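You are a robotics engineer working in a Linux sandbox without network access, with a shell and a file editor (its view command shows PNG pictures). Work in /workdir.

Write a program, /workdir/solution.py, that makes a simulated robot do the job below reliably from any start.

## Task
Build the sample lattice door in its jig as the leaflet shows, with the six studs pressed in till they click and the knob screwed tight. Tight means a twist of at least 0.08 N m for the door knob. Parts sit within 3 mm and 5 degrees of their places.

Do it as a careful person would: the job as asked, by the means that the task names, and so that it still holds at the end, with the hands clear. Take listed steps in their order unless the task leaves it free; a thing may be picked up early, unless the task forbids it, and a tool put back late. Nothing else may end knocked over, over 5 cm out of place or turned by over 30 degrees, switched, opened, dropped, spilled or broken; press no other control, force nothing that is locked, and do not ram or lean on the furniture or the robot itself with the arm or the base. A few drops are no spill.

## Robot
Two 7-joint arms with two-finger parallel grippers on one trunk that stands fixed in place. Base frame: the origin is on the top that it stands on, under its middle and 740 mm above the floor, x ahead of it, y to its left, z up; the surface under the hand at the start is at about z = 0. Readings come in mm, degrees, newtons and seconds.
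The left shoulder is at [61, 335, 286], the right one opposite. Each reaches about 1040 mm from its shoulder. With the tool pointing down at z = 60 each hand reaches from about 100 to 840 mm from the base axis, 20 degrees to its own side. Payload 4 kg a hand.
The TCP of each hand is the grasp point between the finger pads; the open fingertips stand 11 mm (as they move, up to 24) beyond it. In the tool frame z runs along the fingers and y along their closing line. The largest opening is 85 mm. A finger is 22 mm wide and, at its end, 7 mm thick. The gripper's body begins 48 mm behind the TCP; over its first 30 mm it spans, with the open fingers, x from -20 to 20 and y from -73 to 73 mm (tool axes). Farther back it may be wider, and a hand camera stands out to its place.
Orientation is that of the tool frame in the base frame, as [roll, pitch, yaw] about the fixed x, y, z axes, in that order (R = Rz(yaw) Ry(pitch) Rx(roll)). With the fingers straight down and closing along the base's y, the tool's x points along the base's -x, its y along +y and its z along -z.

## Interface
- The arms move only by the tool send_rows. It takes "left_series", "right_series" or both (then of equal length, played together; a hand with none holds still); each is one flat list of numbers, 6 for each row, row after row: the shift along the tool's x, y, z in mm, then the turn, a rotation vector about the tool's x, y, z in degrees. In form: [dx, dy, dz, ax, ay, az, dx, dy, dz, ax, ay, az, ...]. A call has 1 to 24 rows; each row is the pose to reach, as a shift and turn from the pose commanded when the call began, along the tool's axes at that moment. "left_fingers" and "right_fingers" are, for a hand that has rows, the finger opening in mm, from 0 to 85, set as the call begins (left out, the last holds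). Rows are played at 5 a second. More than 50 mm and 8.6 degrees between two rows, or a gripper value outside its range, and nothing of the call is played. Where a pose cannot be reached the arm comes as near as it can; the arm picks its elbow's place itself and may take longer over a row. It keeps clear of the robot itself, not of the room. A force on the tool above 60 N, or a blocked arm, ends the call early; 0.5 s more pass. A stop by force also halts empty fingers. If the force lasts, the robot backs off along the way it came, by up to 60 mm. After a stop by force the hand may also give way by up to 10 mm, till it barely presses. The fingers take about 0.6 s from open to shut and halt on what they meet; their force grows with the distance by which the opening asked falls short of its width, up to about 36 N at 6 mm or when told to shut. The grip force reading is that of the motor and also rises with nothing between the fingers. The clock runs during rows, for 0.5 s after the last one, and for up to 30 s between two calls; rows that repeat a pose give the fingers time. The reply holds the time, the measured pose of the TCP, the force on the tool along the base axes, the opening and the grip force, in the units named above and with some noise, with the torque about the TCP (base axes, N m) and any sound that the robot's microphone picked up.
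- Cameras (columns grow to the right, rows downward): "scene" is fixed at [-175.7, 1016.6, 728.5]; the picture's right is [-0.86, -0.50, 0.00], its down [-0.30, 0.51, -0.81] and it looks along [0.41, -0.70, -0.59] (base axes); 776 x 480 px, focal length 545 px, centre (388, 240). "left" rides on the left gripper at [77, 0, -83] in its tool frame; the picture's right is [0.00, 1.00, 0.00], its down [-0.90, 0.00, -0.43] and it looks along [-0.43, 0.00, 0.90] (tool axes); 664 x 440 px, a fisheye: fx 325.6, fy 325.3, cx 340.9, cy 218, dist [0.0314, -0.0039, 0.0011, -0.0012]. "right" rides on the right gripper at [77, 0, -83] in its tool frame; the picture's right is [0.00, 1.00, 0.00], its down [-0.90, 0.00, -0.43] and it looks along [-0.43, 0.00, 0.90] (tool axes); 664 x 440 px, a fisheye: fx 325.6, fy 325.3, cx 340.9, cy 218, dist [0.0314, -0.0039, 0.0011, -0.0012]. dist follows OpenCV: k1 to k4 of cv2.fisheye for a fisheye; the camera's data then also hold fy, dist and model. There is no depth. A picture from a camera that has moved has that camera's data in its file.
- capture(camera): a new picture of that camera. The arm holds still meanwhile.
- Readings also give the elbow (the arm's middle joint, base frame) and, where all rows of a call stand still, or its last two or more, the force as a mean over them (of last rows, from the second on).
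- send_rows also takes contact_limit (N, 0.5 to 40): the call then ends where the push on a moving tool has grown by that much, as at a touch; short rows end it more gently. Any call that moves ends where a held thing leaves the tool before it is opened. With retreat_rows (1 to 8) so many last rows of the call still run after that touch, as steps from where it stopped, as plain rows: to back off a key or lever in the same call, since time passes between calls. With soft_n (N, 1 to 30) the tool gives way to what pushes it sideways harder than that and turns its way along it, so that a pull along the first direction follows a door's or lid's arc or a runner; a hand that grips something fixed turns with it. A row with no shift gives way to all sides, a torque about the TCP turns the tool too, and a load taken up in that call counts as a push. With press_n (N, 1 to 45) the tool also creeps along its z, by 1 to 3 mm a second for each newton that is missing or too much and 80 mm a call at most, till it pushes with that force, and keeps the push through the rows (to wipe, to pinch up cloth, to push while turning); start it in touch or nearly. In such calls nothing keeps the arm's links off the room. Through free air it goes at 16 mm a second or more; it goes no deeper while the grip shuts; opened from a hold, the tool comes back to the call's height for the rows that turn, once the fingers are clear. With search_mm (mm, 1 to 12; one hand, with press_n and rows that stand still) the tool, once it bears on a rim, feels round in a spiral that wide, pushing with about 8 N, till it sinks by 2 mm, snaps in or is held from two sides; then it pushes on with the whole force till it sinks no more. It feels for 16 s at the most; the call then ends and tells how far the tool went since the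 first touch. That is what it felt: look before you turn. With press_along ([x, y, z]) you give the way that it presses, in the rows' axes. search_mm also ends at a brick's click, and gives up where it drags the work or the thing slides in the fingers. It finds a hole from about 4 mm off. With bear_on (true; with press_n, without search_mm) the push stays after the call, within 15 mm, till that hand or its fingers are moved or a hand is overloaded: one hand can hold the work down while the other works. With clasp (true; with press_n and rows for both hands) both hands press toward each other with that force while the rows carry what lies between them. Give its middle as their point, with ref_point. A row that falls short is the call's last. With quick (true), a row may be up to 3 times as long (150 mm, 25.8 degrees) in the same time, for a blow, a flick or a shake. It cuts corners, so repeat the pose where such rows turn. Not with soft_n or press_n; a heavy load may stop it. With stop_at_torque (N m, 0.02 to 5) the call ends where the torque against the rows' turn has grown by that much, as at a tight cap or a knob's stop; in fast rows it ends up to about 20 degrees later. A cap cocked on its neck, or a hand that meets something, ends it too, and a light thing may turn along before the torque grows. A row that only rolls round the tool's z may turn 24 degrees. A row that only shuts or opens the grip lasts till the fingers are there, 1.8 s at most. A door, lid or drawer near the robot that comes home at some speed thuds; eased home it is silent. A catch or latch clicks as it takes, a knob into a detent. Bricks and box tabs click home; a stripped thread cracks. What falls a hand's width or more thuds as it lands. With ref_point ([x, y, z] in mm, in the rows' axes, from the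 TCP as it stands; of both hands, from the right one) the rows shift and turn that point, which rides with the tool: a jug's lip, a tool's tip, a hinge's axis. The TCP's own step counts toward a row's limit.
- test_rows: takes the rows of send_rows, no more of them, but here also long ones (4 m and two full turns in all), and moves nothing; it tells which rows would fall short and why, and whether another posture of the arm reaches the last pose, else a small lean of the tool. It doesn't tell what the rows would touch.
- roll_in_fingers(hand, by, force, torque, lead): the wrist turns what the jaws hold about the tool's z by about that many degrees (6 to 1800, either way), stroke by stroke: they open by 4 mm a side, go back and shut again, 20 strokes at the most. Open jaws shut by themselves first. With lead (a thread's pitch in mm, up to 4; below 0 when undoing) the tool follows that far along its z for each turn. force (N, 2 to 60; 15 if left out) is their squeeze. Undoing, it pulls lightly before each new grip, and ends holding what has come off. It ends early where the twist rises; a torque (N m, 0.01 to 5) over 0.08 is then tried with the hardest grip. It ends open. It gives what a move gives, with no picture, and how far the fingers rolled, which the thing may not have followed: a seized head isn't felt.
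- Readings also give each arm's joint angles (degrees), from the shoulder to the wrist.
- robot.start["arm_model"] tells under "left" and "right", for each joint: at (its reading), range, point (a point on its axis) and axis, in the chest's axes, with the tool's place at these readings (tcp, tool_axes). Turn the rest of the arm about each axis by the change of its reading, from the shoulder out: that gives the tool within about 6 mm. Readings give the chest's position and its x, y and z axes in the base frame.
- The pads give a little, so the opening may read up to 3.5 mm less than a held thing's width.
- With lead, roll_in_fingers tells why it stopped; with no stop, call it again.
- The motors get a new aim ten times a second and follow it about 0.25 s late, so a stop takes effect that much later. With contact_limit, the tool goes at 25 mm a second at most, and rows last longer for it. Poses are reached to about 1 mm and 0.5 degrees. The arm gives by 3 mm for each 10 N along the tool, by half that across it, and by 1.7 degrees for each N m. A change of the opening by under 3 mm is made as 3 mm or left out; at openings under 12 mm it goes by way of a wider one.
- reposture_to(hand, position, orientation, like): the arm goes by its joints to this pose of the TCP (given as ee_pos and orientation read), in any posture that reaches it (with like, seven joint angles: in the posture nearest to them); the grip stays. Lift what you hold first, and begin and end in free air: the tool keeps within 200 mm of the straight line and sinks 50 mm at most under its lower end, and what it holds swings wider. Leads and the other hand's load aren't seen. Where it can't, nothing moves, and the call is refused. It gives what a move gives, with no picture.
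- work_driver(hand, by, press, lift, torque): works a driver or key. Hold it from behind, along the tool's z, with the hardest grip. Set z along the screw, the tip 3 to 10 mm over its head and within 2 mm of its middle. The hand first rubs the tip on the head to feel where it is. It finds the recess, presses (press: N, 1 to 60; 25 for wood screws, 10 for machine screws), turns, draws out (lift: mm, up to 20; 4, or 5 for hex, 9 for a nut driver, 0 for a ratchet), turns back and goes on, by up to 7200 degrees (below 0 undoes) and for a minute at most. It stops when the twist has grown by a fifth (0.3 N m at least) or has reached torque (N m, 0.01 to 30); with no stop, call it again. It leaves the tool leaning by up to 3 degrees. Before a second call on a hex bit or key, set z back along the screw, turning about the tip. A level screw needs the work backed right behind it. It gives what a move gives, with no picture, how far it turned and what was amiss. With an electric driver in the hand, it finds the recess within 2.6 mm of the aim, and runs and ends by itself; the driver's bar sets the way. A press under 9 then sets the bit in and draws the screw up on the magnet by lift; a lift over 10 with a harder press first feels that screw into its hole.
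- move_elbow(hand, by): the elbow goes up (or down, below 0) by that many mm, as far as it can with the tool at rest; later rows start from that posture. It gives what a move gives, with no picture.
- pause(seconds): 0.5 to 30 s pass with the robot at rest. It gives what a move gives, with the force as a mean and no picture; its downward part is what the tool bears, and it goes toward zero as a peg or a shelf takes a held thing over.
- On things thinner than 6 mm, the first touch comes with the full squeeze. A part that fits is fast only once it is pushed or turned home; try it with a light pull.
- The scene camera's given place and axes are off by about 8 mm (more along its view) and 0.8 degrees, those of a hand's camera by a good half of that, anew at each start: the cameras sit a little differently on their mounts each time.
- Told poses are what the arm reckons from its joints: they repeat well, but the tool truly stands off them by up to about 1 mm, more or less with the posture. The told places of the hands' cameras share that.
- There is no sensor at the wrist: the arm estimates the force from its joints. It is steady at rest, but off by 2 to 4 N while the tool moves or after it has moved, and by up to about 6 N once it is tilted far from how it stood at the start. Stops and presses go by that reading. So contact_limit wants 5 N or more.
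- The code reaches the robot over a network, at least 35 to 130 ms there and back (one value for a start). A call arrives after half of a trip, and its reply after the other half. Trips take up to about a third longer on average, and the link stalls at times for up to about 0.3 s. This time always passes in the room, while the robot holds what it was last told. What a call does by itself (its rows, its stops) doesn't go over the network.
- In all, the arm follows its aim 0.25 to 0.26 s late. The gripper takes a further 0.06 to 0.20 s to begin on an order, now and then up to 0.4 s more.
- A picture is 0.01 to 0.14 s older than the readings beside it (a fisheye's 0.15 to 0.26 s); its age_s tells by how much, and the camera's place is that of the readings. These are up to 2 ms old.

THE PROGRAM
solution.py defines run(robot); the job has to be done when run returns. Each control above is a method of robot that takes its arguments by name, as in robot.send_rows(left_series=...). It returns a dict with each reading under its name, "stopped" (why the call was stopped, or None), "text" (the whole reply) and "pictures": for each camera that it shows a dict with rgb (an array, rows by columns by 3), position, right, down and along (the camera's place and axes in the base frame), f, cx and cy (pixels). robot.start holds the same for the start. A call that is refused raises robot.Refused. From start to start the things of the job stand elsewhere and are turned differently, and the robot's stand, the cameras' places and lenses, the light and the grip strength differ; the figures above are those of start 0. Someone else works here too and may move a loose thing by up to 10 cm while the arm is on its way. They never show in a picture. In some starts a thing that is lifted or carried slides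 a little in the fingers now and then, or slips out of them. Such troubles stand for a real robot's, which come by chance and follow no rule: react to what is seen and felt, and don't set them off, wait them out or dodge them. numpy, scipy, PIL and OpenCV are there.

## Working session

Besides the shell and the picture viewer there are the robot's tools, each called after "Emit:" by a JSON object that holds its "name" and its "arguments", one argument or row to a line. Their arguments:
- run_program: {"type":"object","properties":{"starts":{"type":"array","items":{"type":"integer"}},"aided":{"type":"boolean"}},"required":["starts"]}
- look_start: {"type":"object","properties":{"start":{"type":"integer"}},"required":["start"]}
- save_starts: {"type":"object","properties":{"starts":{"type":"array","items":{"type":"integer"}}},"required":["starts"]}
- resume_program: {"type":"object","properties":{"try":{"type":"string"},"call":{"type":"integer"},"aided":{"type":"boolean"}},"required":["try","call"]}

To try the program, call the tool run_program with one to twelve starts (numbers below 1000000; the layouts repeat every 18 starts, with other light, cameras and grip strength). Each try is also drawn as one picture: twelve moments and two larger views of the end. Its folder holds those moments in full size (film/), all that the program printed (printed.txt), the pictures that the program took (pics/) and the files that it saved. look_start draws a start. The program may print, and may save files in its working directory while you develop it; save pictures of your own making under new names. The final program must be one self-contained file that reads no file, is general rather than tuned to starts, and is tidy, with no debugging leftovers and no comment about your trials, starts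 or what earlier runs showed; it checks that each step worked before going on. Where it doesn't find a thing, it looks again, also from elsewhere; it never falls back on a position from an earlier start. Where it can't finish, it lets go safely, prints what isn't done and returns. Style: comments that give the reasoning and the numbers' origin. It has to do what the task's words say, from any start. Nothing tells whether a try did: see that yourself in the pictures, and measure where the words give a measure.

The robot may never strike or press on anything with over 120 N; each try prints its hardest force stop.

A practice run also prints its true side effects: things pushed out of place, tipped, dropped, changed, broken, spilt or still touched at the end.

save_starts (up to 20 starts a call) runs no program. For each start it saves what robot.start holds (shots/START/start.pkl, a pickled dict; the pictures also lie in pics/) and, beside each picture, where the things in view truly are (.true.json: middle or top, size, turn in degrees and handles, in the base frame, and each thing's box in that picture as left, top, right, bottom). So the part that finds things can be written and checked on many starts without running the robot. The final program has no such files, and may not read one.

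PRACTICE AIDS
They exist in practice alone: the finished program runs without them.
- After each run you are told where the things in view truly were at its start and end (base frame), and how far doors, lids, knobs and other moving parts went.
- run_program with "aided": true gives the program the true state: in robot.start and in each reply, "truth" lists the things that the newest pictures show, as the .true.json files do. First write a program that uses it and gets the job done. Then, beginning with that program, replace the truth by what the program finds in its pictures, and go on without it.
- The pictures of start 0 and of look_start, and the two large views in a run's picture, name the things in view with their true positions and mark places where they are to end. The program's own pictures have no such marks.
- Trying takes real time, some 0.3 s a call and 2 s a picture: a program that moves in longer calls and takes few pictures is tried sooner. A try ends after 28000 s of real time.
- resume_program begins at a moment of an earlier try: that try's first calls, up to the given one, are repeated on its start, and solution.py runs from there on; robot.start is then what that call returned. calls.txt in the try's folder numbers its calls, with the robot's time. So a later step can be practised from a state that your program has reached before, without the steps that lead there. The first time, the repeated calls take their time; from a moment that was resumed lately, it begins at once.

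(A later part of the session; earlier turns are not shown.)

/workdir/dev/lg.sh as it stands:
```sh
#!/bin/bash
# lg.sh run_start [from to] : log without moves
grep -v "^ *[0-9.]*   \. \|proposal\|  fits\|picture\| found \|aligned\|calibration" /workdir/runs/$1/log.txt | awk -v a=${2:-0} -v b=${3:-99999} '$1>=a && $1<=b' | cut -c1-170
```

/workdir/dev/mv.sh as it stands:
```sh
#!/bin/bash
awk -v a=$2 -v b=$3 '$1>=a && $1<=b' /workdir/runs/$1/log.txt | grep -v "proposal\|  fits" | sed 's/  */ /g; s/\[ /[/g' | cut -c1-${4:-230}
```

```bash
cd /workdir && for r in runs/015_start* runs/017_start*; do echo $r $(stat -c %y $r/solution.py | cut -c12-19) $(stat -c %y $r/log.txt | cut -c12-19) $(stat -c %y $r/film.png | cut -c12-19) $(tail -1 $r/calls.txt | cut -c1-60); done; bash dev/lg.sh 017_start6 | grep -v "in hand\|misfit" | cut -c1-140 | head -120
```

```text
runs/015_start15 13:38:31 13:48:32 00:00:00 105 226.9 s pause
runs/015_start2 13:38:31 13:55:44 00:00:00 101 384.4 s pause
runs/015_start3 13:38:31 13:45:15 00:00:00 56 170.5 s send_rows
runs/015_start7 13:38:31 13:49:04 00:00:00 124 234.3 s pause
runs/017_start15 16:52:49 17:57:41 00:00:00 600 1248.0 s reposture_to
runs/017_start6 16:52:49 17:58:51 00:00:00 608 1266.8 s reposture_to
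  36.8 mounts [  0.5   1.1 -12.9   0.1   0.2   0.4] [0. 0. 0. 0. 0. 0.] [274.9 270.   -0. ]
  91.9 mounts [  0.6   1.2 -12.7   0.1   0.2   0.3] [ 4.7  3.1  5.6 -0.4 -0.2 -0.2] [274.5 269.8  -0.1]
  99.7 mounts [  1.    0.3 -13.1  -0.1   0.2   0.2] [ 4.5  3.3  5.5 -0.4 -0.2 -0.3] [274.5 269.8  -0. ]
  99.7 PLAN stud left detour [391.4 379.3   0.1] [-3.  -6.7 26.5] 45.12
 148.9 inspected stud [ 0.1 -0.6 -0.1  0.   0.   0.6] 0.77 24.29
 179.7 PLAN stud left detour [156.1 410.8   0.1] [10.1 -0.  27.5] 30.0
 186.1 inspected stud [ 1.3  0.1 -0.1  0.  -0.   0. ] 0.73 25.25
 210.3 PLAN hinge stile left seat [435.8 459.9  -0.1] [-4.2  0.  33.9] 5.0
 213.5 inspected hinge stile [-0.4 -1.6 -0.2 -0.   0.  -0.2] 0.68 14.39
 221.1 gripped 0.68
 232.1 lowered -0.59
 235.9 PLAN lock stile left seat [408.3  86.7   0.1] [12.9  0.  34.5] 16.0
 239.3 inspected lock stile [ 0.4 -1.2 -0.6  0.   0.  -0.1] 0.67 34.4
 246.7 gripped 0.71
 256.5 lowered 2.87
 261.9 rubbed -0.83
 285.4 touched -0.89 0
 292.8 touched -0.99 0
 294.0 PLAN kick rail left seat [218.8 752.1   0.3] [ 4.2 -0.  37.9] 5.0
 308.9 inspected kick rail [ 0.5 -0.5 -0.1 -0.  -0.1 -0. ] 0.76 5.32
 311.1 inspected kick rail [ 0.5 -0.6 -0.2 -0.  -0.1  0. ] 0.78 11.11
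 317.5 gripped 0.75
 329.1 lowered -0.29
 332.8 PLAN head rail left seat [260.8 501.    0.2] [ 4.2 -0.  37.9] 5.0
 335.0 inspected head rail [ 0.6  0.  -0.1 -0.1  0.   0. ] 0.8 7.81
 341.4 gripped 0.75
 363.4 lowered -0.78
 367.5 PLAN lock rail left seat [114.8 612.5   0.1] [ 4.2 -0.  37.9] 5.0
 380.5 inspected lock rail [ 0.  -0.4  0.1  0.1 -0.1  0. ] 0.76 22.17
 386.8 gripped 0.69
 398.7 lowered -1.1
 402.3 PLAN stud left seat [190.7 570.6   0. ] [13.1  0.  28.5] 18.0
 407.0 inspected stud [-1.2 -0.5  0.   0.   0.   0.2] 0.75 23.21
 428.7 lowered 0.15
 433.0 PLAN stud left seat [496.4 638.4   0. ] [13.1  0.  28.5] 18.0
 438.8 inspected stud [-0.1 -0.1 -0.   0.   0.  -1.4] 0.74 23.55
 469.7 lowered -0.51
 473.9 PLAN stud left seat [554.6 569.7   0. ] [13.1  0.  28.5] 18.0
 489.6 gone stud [554.6 569.7   0. ]
 489.6 PLAN stud left seat [560.8 571.7   0. ] [13.1  0.  28.5] 18.0
 492.4 inspected stud [ 0.3  0.1 -0.  -0.  -0.   0.1] 0.77 23.6
 518.1 lowered 5.04
 523.1 lowered 0.08
 527.4 PLAN stud left seat [248.9 647.7   0.1] [13.1  0.  28.5] 18.0
 533.7 inspected stud [ 0.2 -0.3 -0.1  0.   0.   0.9] 0.75 22.32
 552.1 lowered -0.22
 556.5 PLAN stud left seat [ -4.2 431.7   0.2] [17.4  0.  26.8] 45.0
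 563.8 inspected stud [-1.1  0.  -0.1  0.   0.   0.3] 0.7 11.23
 582.0 lowered -0.14
 586.3 PLAN stud left detour [519.2 513.6   0.1] [-1.6 -2.6 28.7] 48.73
 608.7 inspected stud [-0.1 -0.7 -0.1  0.  -0.  -0.8] 0.76 22.56
 633.8 PLAN stud left seat [474.6 569.7   0. ] [13.1  0.  28.5] 18.0
 636.5 inspected stud [-0.6  3.9  0.  -0.   0.  -0.8] 0.75 22.98
 657.6 lowered -0.27
 668.3 touched 0.51 0
 670.3 stud pressed 20 True 67.9
 678.5 touched 0.51 0
 680.5 stud pressed 20 True 68.1
 687.2 touched 0.71 0
 691.2 stud pressed 32 True 68.0
 699.1 touched -1.54 12
 701.2 stud pressed 20 True 67.5
 724.6 touched 0.61 0
 728.6 stud pressed 32 True 67.6
 735.1 touched 0.31 0
 737.1 stud pressed 20 True 67.7
 738.6 PLAN muntin left seat [451.9 718.7   0. ] [ 8.5 -0.  30.2] 10.0
 751.7 inspected muntin [-0.1  1.4 -0.   0.   0.   0.2] 0.74 inf
 758.0 gripped 0.74
 770.9 lowered 0.32
 774.4 PLAN panel left seat [108.6 -74.7   0.3] [-8.3 -0.  36.5] 10.0
 780.2 inspected panel [ 1.  -0.2 -0.2 -0.  -0.  -0.1] 0.67 inf
 786.6 gripped 0.62
 800.0 lowered 0.76
 803.4 PLAN panel left seat [203.5 -75.2   0. ] [12.8 -0.  36.4] 16.0
 808.0 inspected panel [ 0.4  0.1  0.1 -0.   0.   0.1] 0.47 inf
 815.3 gripped 0.55
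 829.8 lowered 0.49
 833.2 PLAN long bar left seat [345.4 -49.8   0. ] [ 4.3  0.  29. ] 5.0
 839.3 inspected long bar [-0.  -0.3 -0.1  0.  -0.  -0.2] 0.62 inf
 846.0 gripped 0.61
 856.9 lowered -0.02
 860.3 PLAN long bar left seat [372.1 -55.7  -0. ] [ 4.3  0.  29. ] 5.0
 864.3 inspected long bar [-0.  -0.6  0.   0.  -0.  -0.2] 0.63 inf
 871.1 gripped 0.6
 882.2 lowered -0.18
 885.6 PLAN short bar left seat [258.6  41.    0. ] [ 4.3  0.  29. ] 5.0
 890.0 inspected short bar [ 0.5 -1.4 -0.1  0.  -0.   0.2] 0.59 inf
 896.6 gripped 0.63
 910.0 lowered -1.9
 913.6 PLAN short bar left seat [231.2  -0.7  -0. ] [ 4.3  0.  29. ] 5.0
 917.6 inspected short bar [ 0.3 -0.1 -0.  -0.  -0.   0.5] 0.65 inf
 924.1 gripped 0.62
 935.5 lowered -1.35
 938.9 PLAN short bar left seat [126.1 165.    0.2] [ 8.5  0.  29.7] 10.0
 943.0 inspected short bar [ 0.5  0.5 -0.2  0.   0.  -0.1] 0.59 inf
 949.2 gripped 0.53
 961.0 lowered -1.36
 964.9 PLAN knob right seat [ 445.1 -197.4    0.1] [-0.  -0.  39.6] 0.0
 978.4 inspected knob [-0.3 -1.1 -0.   0.  -0.  -0. ] 0.75 inf
1006.5 lowered 4.08
1244.4 touched -1.79 0
```

```bash
cd /workdir && cat src/f_arms.py
```

```text
# ---------------------------------------------------------------------------
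# The arms
# ---------------------------------------------------------------------------

class Mishap(Exception):
    """A step did not go as planned; the job goes on from what is seen next."""


def rows_between(start, end, shift=46.0, turn=8.2):
    """A straight way in rows of at most that shift and turn (the robot allows 50 mm and 8.6 degrees)."""
    step = step_between(start, end)
    count = max(1, math.ceil(max(length(step[:3]) / shift, length(step[3:]) / turn)))
    return [stepped(start, step * (i + 1) / count) for i in range(count)]


class Arm:
    def __init__(self, robot, name):
        self.robot, self.name = robot, name
        self.outward = 1 if name == "left" else -1
        model, chest = robot.start["arm_model"][name], at(*robot.start["chest position"])
        chest[:3, :3] = np.transpose(robot.start["chest axes"])
        self.zero, self.limits = np.array(model["at"]), np.array(model["range"], float)
        self.limits[5, 0] = 11  # through a straight wrist the arm would flip into a posture that is hard to leave
        self.points, self.axes = apply(chest, model["point"]), unit(np.array(model["axis"]) @ chest[:3, :3].T)
        self.tool = at(*model["tcp"])
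        self.tool[:3, :3] = np.transpose(model["tool_axes"])
        self.tool = chest @ self.tool
        self.shoulder = np.r_[self.points[0, :2], self.points[1, 2]]
        self.upper, self.fore = length(self.points[[3, 5]] - self.points[[1, 3]])
        self.hand = length(self.tool[:3, 3] - self.points[5])
        self.column = rod(self.shoulder * (1, 1, 0), self.shoulder + (0, 0, 50), 48 + 10)
        self.opening = 85
        # The task: a hand camera sits some 5 mm (more along its view) and half a degree off its told place.
        self.mount = Frame(at(), (4, 4, 9, 0.5, 0.5, 0.5))
        self.parked, self.rest, self.clicks = False, None, 0
        self.read(robot.start)
        self.aim = self.pose
        self.camera = inverse(self.pose) @ camera_pose(robot.start["pictures"][name])

    # --- Readings and motion

    def read(self, reply):
        self.pose = at(*reply[f"{self.name}_ee_pos"])
        self.pose[:3, :3] = Rotation.from_euler("xyz", reply[f"{self.name}_orientation"], degrees=True).as_matrix()
        self.joints = np.array(reply[f"{self.name}_joint angles"], float)
        self.width = reply[f"{self.name}_grip_width"]
        self.text, self.stopped = reply["text"], reply["stopped"]
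        self.clicks += any(sound in self.text.partition("heard")[2] for sound in ("snap", "click"))
        self.reply = reply  # DBG

    def play(self, rows, opening=None, **options):
        """Play these poses, and tell whether they ran to their end."""
        if opening is not None:
            options[f"{self.name}_fingers"], self.opening = float(opening), opening
        rows = [row for start, end in zip([self.aim] + rows, rows) for row in rows_between(start, end, 49.0, 8.5)]
        for first in range(0, len(rows), 24):
            series = [float(value) for row in rows[first:first + 24] for value in step_between(self.aim, row)]
            self.read(self.robot.send_rows(**{f"{self.name}_series": series}, **options))
            self.aim = rows[first:first + 24][-1]
            trace_move(self, self.aim, options)  # DBG
            # Rows count from the robot's own aim, which a stop, a press or a limit changes unasked.
            if self.stopped or "press_n" in options or length(self.pose[:3, 3] - self.aim[:3, 3]) > 6:
                self.aim = self.pose
            if self.stopped:
                break
        return not self.stopped

    def move(self, goal, shift=46.0, **options):
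        """Straight to the goal; the repeated row lets the arm, which is 0.25 s late, come to rest."""
        return self.play(rows_between(self.aim, goal, shift) + [goal], **options)

    def glide(self, rows, **options):
        """Rows through free air, where nothing should stop the arm."""
        if not self.play(rows + rows[-1:], **options):
            raise Mishap(f"the {self.name} arm was stopped: {self.stopped}")

    def arrive(self, goal, shift=46.0, within=0.8, **options):
        """Go straight to a pose in free air, and correct what the arm is still off when it has come to rest."""
        self.glide(rows_between(self.aim, goal, shift), **options)
        for attempt in range(4):
            miss = step_between(self.pose, goal)
            if max(length(miss[:3]), 1.5 * length(miss[3:])) < within:
                return
            self.aim = self.pose if attempt % 2 else self.aim
            self.glide(rows_between(self.aim, goal))
        if length(self.pose[:3, 3] - goal[:3, 3]) > within + 1.5:
            raise Mishap(f"the {self.name} arm does not get to its goal")

    def press(self, force, rows):
        """Play the rows while pushing straight down."""
        self.play(rows, press_n=float(force), press_along=[float(value) for value in -self.aim[2, :3]])

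    def rub(self, force, centre, reach):
        """Press lightly and go round in a widening spiral, so that a part drops in as it passes its place."""
        rows = []
        for i in range(24):
            radius, angle = reach * min(1, (i + 3) / 12) * (i < 22), i * 2 * math.pi / 7
            sway = flat(radius * math.cos(angle), radius * math.sin(angle), radius / 4 * math.sin(i * 1.4))
            rows.append(at(*centre) @ sway @ at(*-centre) @ self.aim)
        self.press(force, rows)

    def lift(self, height, shift=15.0, **options):
        self.glide(rows_between(self.aim, raised(self.aim, height), shift), **options)

    def set_fingers(self, opening):
        self.play([self.aim], opening)

    def picture(self):
        picture = Picture(self.robot.capture(camera=self.name)["pictures"][self.name], self.mount, self.width)
        self.pose = picture.told @ inverse(self.camera)
        trace_picture(self, picture)  # DBG
        return picture

    def take_posture(self, joints):
        """Aloft, change over to this posture by the joints: a turn in rows also swings the elbow down sideways."""
        if np.abs(joints - self.joints).max() > 12:
            pose = self.chain(joints)[0]
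            self.read(self.robot.reposture_to(
                hand=self.name, position=pose[:3, 3].tolist(), like=joints.tolist(),
                orientation=Rotation.from_matrix(pose[:3, :3]).as_euler("xyz", degrees=True).tolist()))
            self.aim = self.pose
            trace_move(self, pose, {"posture": joints.round().tolist()})  # DBG

    # --- Kinematics, from the robot's own arm model

    def chain(self, joints):
        """The tool's pose, and each joint's point and axis, at these readings."""
        turns = Rotation.from_rotvec(self.axes * (joints - self.zero)[:, None], degrees=True).as_matrix()
        pose, points, axes = at(), [], []
        for point, axis, turn in zip(self.points, self.axes, turns):
            points.append(apply(pose, point))
            axes.append(pose[:3, :3] @ axis)
            pose[:3, :3] = pose[:3, :3] @ turn
            pose[:3, 3] = points[-1] - pose[:3, :3] @ point
        return pose @ self.tool, np.array(points), np.array(axes)

    def links(self, joints):
        """Upper arm and forearm, 50 mm thick round their axes, with 10 mm to spare."""
        points = self.chain(joints)[1]
        return sum((rod(a - 40 * unit(b - a), b + 40 * unit(b - a), 60) for a, b in (points[[1, 3]], points[[3, 5]])),
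                   Solids())

    def body(self, joints):
        return self.links(joints) + hand_solids(85).along([self.chain(joints)[0] @ rz(turn) for turn in range(0, 360, 60)])

    def ease(self, pose):
        """Degrees left to the elbow's and the wrist's limits at this pose, with the elbow up."""
        wrist = pose[:3, 3] - self.hand * pose[:3, 2] - self.shoulder
        cosine = (wrist @ wrist - self.upper ** 2 - self.fore ** 2) / (2 * self.upper * self.fore)
        elbow = math.acos(np.clip(cosine, -1, 1))
        slope = math.atan2(wrist[2], length(wrist[:2])) - math.atan2(self.upper * math.sin(elbow),
                                                                     self.fore + self.upper * cosine)
        forearm = np.r_[unit(wrist[:2]) * math.cos(slope), math.sin(slope)]
        bend = math.degrees(math.acos(np.clip(forearm @ pose[:3, 2], -1, 1)))
        # Nearly stretched, and with the wrist nearly straight, the arm can't move every way.
        return min(self.limits[3, 1] - math.degrees(elbow), math.degrees(elbow) - 12, self.limits[5, 1] - bend, bend - 15)

    def follow(self, joints, rows, care=1.0):
        """The postures in which the robot plays these rows (it takes the least joint motion), or None."""
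        postures = []
        for row in rows:
            before = joints
            for _ in range(3):
                pose, points, axes = self.chain(joints)
                error = np.r_[(row - pose)[:3, 3] / 1000, Rotation.from_matrix((row @ inverse(pose))[:3, :3]).as_rotvec()]
                jacobian = np.hstack([np.cross(axes, pose[:3, 3] - points) / 1000, axes]).T
                joints = joints + np.degrees(
                    jacobian.T @ np.linalg.solve(jacobian @ jacobian.T + 1e-5 * np.eye(6), error))
            spare, had = (np.minimum(q - self.limits[:, 0], self.limits[:, 1] - q) for q in (joints, before))
            # The joints about the arm's length turn out up to some 10 degrees off this forecast.
            if length(error) > 0.005 or np.abs(joints - before).max() > 30 or (
                    (spare < np.multiply(care, (10, 5, 10, 1.5, 10, 4, 12))) & (spare < had - 0.2)).any():
                return None
            postures.append(joints)
        return postures

    def polar(self, pose):
        """The pose as the wrist's bearing and distance, the TCP's height, and the tool's lean and twist."""
        wrist = pose[:3, 3] - self.hand * pose[:3, 2] - self.shoulder
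        bearing = math.degrees(math.atan2(wrist[1], wrist[0]))
        local = rz(-bearing) @ pose
        lean = unit(np.array([local[1, 2], -local[0, 2], 0])) * math.degrees(math.acos(np.clip(-local[2, 2], -1, 1)))
        twist = yaw_of(stepped(at(), np.r_[0, 0, 0, -lean]) @ local)
        return np.array([bearing, length(wrist[:2]), pose[2, 3], lean[0], lean[1], twist])

    def from_polar(self, values):
        bearing, distance, height, lean_x, lean_y, twist = values
        wrist = flat(*self.shoulder[:2], bearing) @ at(distance)
        pose = stepped(wrist, np.array([0, 0, 0, lean_x, lean_y, 0])) @ rz(twist) @ DOWN @ at(z=self.hand)
        pose[2, 3] = height
        return pose

    def swing(self, corners, shift):
        """Rows through these polar corners, evenly spaced within the limits of a row."""
        rows = []
        for start, end in zip(corners, corners[1:]):
            probes = [self.from_polar(start + (end - start) * part) for part in np.linspace(0, 1, 6)]
            steps = np.array([step_between(a, b) for a, b in zip(probes, probes[1:])])
            count = math.ceil(5 * max(length(steps[:, :3]).max() / shift, length(steps[:, 3:]).max() / 7.8))
            rows += [self.from_polar(start + (end - start) * (i + 1) / count) for i in range(count)]
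        return rows

    def route(self, joints, start, end, carried, obstacles, shift=44.0, care=1.0):
        """Rows from start to end that touch nothing, and the posture they end in; None if there are none."""
        # Where it starts within the margin round a thing, it only has to get no nearer.
        everything = obstacles + self.column
        allowed, for_links = (np.minimum(0, body.gaps(others, 1) - 0.5) for body, others in (
            (carried.along(start), everything), (self.links(joints), obstacles)))
        if (carried.along(end).gaps(everything, 1) < allowed).any():
            return None
        a, goal = self.polar(start), self.polar(end)
        # The twist goes into the last joint, so only one way round may stay within its range.
        twists = sorted((goal[5] + full for full in (-360, 0, 360)), key=lambda twist: abs(twist - a[5]))[:2]
        for twist in twists:
            b, failures = np.r_[goal[:5], twist], 0
            for corners in detours(a, b):
                rows = self.swing(corners, shift) + [end]
                if (carried.along(rows).gaps(everything, 1) < allowed).any():
                    continue
                postures = self.follow(joints, rows, care)
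                if postures and (sum(map(self.links, postures[::-3]), Solids()).gaps(obstacles, 1) >= for_links).all():
                    return rows, postures[-1]
                failures += 1
                if failures == 4:
                    break
        return None

    def way_to(self, end, carried, obstacles, shift=44.0):
        """A route from where the arm is; if need be, one that uses up more of the joints' spare range."""
        routes = (self.route(self.joints, self.aim, end, carried, obstacles, shift, care) for care in (1.0, 0.3))
        return next(filter(None, routes), None)


def detours(a, b):
    """Ways between two polar poses, the plainest and lowest first."""
    yield [a, b]
    for rise, out in sorted(itertools.product((0, 50, 130, 220), (0, -90, 90, -180, 180)),
                            key=lambda detour: 2.5 * detour[0] + abs(detour[1])):
        shift = np.array([0, out, rise, 0, 0, 0])
        yield [a, (a + b) / 2 + shift, b]
        yield [a, a + shift, b + shift, b]
        for part in (0.5, 1, 0):
            # Keep the heading on the way, and do all the turning at one spot.
            spot = (a + (b - a) * part + shift)[:3]
            yield [a] + [np.r_[spot, end[3:5], end[5] + end[0] - spot[0]] for end in (a, b)] + [b]
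```

```bash
cd /workdir && bash dev/mv.sh 017_start6 990 1065 250 | head -40; bash dev/mv.sh 017_start6 1205 1260 250 | grep -v misfit; bash dev/lg.sh 017_start6 225 300;  bash dev/lg.sh 017_start6 1245 1300
```

```text
 990.0 . r [443.7 -196.8 94.9] d [-0.3 0.3 0.3] 0.1 F [-2.5 1.6 -2.2] w 24.8 [14 30 -7 111 5 39 6] 
 995.5 . r [199.8 275.6 95.7] d [-0.9 -0.2 1.1] 0.1 F [-3. -1.2 0.5] w 24.8 [75 53 -4 62 3 65 -49] 
 996.3 . r [199.9 275.4 95.8] d [-0.8 -0.4 1.2] 0.1 F [-2.8 -1.3 0.3] w 24.8 [75 53 -4 62 3 65 -49] 
 996.3 picture 124 right
 996.3 aligned [0.85, -1.55, 0.07, -0.21, -0.36, -0.05]
 996.3 in hand [-0.2, -0.04, 0.07, -0.0, -0.06, 0.0] 0.62 2.7
 998.9 . r [199.7 275.6 89. ] d [-0.9 -0.4 1.5] 0.2 F [-0.5 0.1 -0.2] w 24.8 [75 54 -4 62 4 64 -49] 
 998.9 picture 125 right
 998.9 aligned [0.51, -1.85, 0.19, -0.33, -0.37, -0.07]
 998.9 in hand [-0.14, 0.1, -0.48, -0.02, -0.03, -0.0] 0.66 0.23
1001.5 . r [199.6 275.6 89. ] d [-1.2 -0.2 1. ] 0.4 F [-0.4 0.2 -0.1] w 24.8 [75 54 -4 62 4 64 -49] 
1001.5 picture 126 right
1001.5 aligned [0.55, -1.83, 0.22, -0.29, -0.34, -0.06]
1001.5 in hand [-0.09, 0.08, -0.47, -0.02, -0.02, 0.0] 0.65 0.74
1004.2 . r [199.6 275.6 89.1] d [-1.2 -0.3 0.8] 0.4 F [-0.3 0. -0.2] w 24.8 [75 54 -4 62 4 64 -49] 
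1006.5 . r [200.7 275.4 76.7] d [-0.1 -0.5 6.4] 0.5 F [-2.8 0.5 1.4] w 24.5 {'contact': 6} [75 55 -4 63 3 63 -49] ["stopped in row 8 (right hand): the force on the tool changed by as much as was asked; the commanded pose now lies on the row's line, a
1006.5 lowered 4.08
1007.5 . r [200.3 275.6 76.7] d [-0.4 0.2 0. ] 0.5 F [-2.3 -0.5 1.3] w 34.0 {'right_f': 34.0} [76 55 -3 63 4 63 -49] 
1008.9 . r [200.3 276. 92.7] d [-0.4 0.6 -0. ] 0.5 F [-1.5 -0.5 1. ] w 34.0 [76 54 -3 62 4 65 -49] 
1009.9 . r [200. 275.5 97.8] d [-0.7 0.1 0.1] 0.5 F [-2.7 0. 0.3] w 50.0 {'right_f': 50.0} [76 53 -3 62 4 65 -49] 
1009.9 picture 127 right
1009.9 aligned [1.0, -1.71, -0.13, -0.28, -0.34, -0.03]
1009.9 misfit knob [-0.84, 1.38, 1.47, -0.58, 0.56, 0.0] 2.46 0.67
1013.3 . r [199.8 275.8 111.1] d [-0.9 0. 0.5] 0.6 F [-1. -0.2 0.4] w 36.0 {'right_f': 36.0} [76 52 -3 61 4 67 -49] 
1014.3 . r [199.7 276.3 95.6] d [-1. 0.5 0. ] 0.6 F [-3.1 0.7 -0.9] w 36.0 [76 53 -3 62 4 65 -49] 
1015.3 . r [199.7 276.4 95.9] d [-1. 0.6 0.3] 0.6 F [-3.2 0.9 -1. ] w 36.0 [76 53 -3 62 4 65 -49] 
1016.3 . r [201.2 276.2 95.5] d [0.5 0.4 -0.1] 0.3 F [-2.8 -1.3 1.5] w 36.0 [75 53 -4 62 3 65 -49] 
1018.1 . r [200.6 275.5 74.8] d [-0.1 -0.3 -0.8] 0.3 F [-2.1 -0.1 0.2] w 36.0 {'contact': 7} [75 55 -4 63 3 62 -49] 
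1026.0 . r [202. 276.6 74.5] d [1.3 0.8 -1.1] 120.3 F [-2. 0.2 -1.8] w 36.0 [87 56 24 63 -22 65 -154] ['fingers rolled: 120.0', 'strokes: 2']
1029.8 . r [200.8 275.4 75.6] d [0.1 -0.4 0.4] 0.3 F [-3.4 -0.9 -0.1] w 36.0 [75 55 -4 62 3 63 -49] 
1038.0 . r [201.1 275.6 75.3] d [0.4 -0.2 -0.3] 119.9 F [-0.7 -0.6 -0.4] w 36.4 [88 56 24 64 -22 65 -154] ['fingers rolled: 120.0', 'strokes: 2']
1041.8 . r [200.8 276.6 74.6] d [0.1 0.8 -0.3] 0.2 F [-1.2 0.5 0.5] w 36.4 [75 55 -4 62 3 63 -49] 
1049.9 . r [201.2 275.6 74.6] d [0.5 -0.2 -1. ] 120.1 F [-2.5 1.1 0.4] w 37.1 [88 56 24 64 -22 65 -154] ['fingers rolled: 120.0', 'strokes: 2']
1053.7 . r [201. 275.6 74.8] d [0.3 -0.2 0.2] 0.2 F [-1.2 2.2 0.1] w 37.1 [75 55 -4 63 3 62 -49] 
1061.9 . r [201.4 275.1 74.6] d [0.7 -0.7 -1. ] 119.9 F [-0.4 0. 1.4] w 37.1 [87 56 24 64 -22 64 -153] ['fingers rolled: 120.0', 'strokes: 2']
1205.7 . r [201.5 275.5 71.5] d [0.8 -0.3 -4.1] 120.0 F [-1.3 0.7 -0.1] w 37.1 [87 56 24 63 -22 65 -154] ['fingers rolled: 120.0', 'strokes: 2']
1209.5 . r [200.6 276. 71.5] d [-0.1 0.2 -0.1] 0.4 F [-1. 1.3 -0.7] w 37.1 [75 55 -4 63 4 62 -49] 
1217.5 . r [201.9 276.4 71.4] d [1.2 0.6 -4.2] 119.9 F [-2.4 1.6 0.4] w 36.0 [88 56 24 64 -22 64 -153] ['fingers rolled: 120.0', 'strokes: 2']
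1221.3 . r [200.7 275.1 71.5] d [-0. -0.7 -0.1] 0.1 F [-1.5 1.9 0.9] w 36.0 [75 55 -4 63 4 62 -49] 
1237.2 . r [202.5 275.7 72.4] d [1.8 -0.1 -3.2] 60.9 F [-1.6 -0.9 -0.5] w 37.1 [81 55 11 63 -10 63 -102] ['fingers rolled: 88.0', 'strokes: 3', 'stopped: the twist at the wrist rose to the torque asked for']
1238.1 . r [202.4 275.7 72.4] d [-0.1 0. 0. ] 0.0 F [-1.5 -1.1 -0.6] w 37.1 {'right_f': 36.0} [81 55 11 63 -10 63 -102] 
1239.9 . r [202. 276. 107.2] d [-0.5 0.3 -0.2] 0.0 F [-1.6 -0.1 -1. ] w 37.1 [82 53 11 61 -9 67 -102] 
1241.3 . r [200.4 275.6 115.2] d [-0.3 -0.2 -0.6] 0.2 F [-2.8 -0.4 -1.5] w 0.0 {'right_f': 0.0} [82 52 11 61 -9 68 -102] 
1242.3 . r [200.3 275.1 99.1] d [-0.4 -0.7 -0.7] 0.2 F [-2. 1.7 0.2] w 0.0 [82 53 11 62 -9 66 -102] 
1244.4 . r [200.3 275.2 84. ] d [-0.4 -0.6 5.2] 0.2 F [-3.4 0.9 0.5] w 0.0 {'contact': 5} [82 54 10 63 -9 64 -101] ["stopped in row 8 (right hand): the force on the tool changed by as much as was asked; the commanded pose now lies on the row's line, 
1244.4 touched -1.79 0
1245.7 . r [200.6 275.6 114.3] d [0.3 0.4 0.3] 0.1 F [-1.9 0.3 -0.2] w 0.0 [82 52 11 61 -9 67 -102] 
1248.4 . r [224.3 246. 173.4] d [0.7 0.4 -0.4] 0.1 F [-1.3 0.9 -0.2] w 85.3 {'right_f': 85.0} [81 40 3 75 10 58 -58] 
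1248.4 picture 128 right
1250.6 . r [283. 186.7 161.3] d [0.4 0.1 -0.3] 0.4 F [-2.6 0.7 -0.1] w 85.3 {'right_f': 85.0} [40 35 -22 98 -18 32 -21] 
1250.6 picture 129 right
1250.6 aligned [-0.7, -0.81, 0.76, -0.06, 0.06, -0.16]
1250.6 aligned [0.46, -1.18, 0.2, -0.08, -0.14, -0.11]
 225.7 in hand [0.28, 0.12, 0.96, -0.1, 1.22, 0.18] 0.68 0.0
 227.5 in hand [0.11, 0.09, -0.16, -0.04, 0.17, 0.21] 0.63 0.0
 228.8 in hand [0.16, 0.08, -0.05, -0.06, 0.08, 0.2] 0.65 0.0
 232.1 lowered -0.59
 235.9 misfit hinge stile [0.14, 0.17, -0.28, -0.21, 0.17, -0.04] 0.87 0.59
 235.9 PLAN lock stile left seat [408.3  86.7   0.1] [12.9  0.  34.5] 16.0
 239.3 inspected lock stile [ 0.4 -1.2 -0.6  0.   0.  -0.1] 0.67 34.4
 246.7 gripped 0.71
 251.5 in hand [-0.5, 0.22, 1.15, -0.16, 0.22, -0.2] 0.72 0.0
 253.6 in hand [-0.42, 0.16, 1.12, -0.09, 0.23, -0.15] 0.71 0.0
 256.5 lowered 2.87
 261.9 rubbed -0.83
 266.3 misfit lock stile [0.06, -0.79, -1.34, -0.01, 0.28, -0.13] 2.49 0.7
 285.4 touched -0.89 0
 292.8 touched -0.99 0
 294.0 PLAN kick rail left seat [218.8 752.1   0.3] [ 4.2 -0.  37.9] 5.0
1250.6 misfit kick rail [0.05, -0.16, 0.02, -1.06, 0.23, 0.12] 0.79 0.76
1250.6 misfit lock rail [-0.35, 0.33, -0.76, -0.9, 0.19, 0.08] 1.58 0.73
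1250.6 misfit head rail [0.01, -0.37, -0.59, 0.48, 0.08, 0.03] 0.96 0.76
1250.6 misfit stud [0.23, 0.13, 0.1, -0.02, -0.06, -0.09] 0.3 0.67
1250.6 misfit stud [-0.07, -0.1, -0.31, 0.01, 0.05, -0.06] 0.35 0.73
1250.6 misfit stud [0.21, -0.78, 0.18, 0.09, -0.51, 0.05] 0.85 0.74
1250.6 misfit stud [1.08, 0.3, -0.11, -0.04, 0.41, 0.13] 1.25 0.74
1250.6 misfit stud [1.0, -0.15, -0.04, 0.02, 0.25, -0.15] 1.1 0.72
1250.6 misfit stud [0.0, 0.0, 0.0, 0.0, 0.0, 0.0] 0.0 0.0
1250.6 misfit muntin [-0.39, 1.39, -1.95, -0.54, -0.19, -0.14] 2.75 0.61
1250.6 misfit panel [0.28, 0.03, -0.65, 0.3, -0.14, 0.17] 0.94 0.79
1250.6 misfit panel [-0.22, 0.34, -0.13, -0.2, -0.13, -0.5] 0.9 0.79
1250.6 misfit long bar [-0.79, -0.17, 0.39, -0.77, -0.27, 0.1] 1.24 0.69
1250.6 misfit long bar [-0.73, -0.24, -0.11, 0.36, -0.13, -0.05] 0.87 0.72
1250.6 misfit short bar [0.26, 0.05, -0.19, -0.39, 0.66, 0.16] 1.08 0.71
1250.6 misfit short bar [-0.13, -0.33, 0.17, 0.18, -0.86, 0.08] 1.22 0.72
1250.6 misfit short bar [0.1, -0.23, 0.39, -0.03, -0.58, 0.15] 1.04 0.76
1250.6 misfit knob [-0.13, 0.24, 0.17, 0.81, -0.4, -0.0] 0.56 0.71
```

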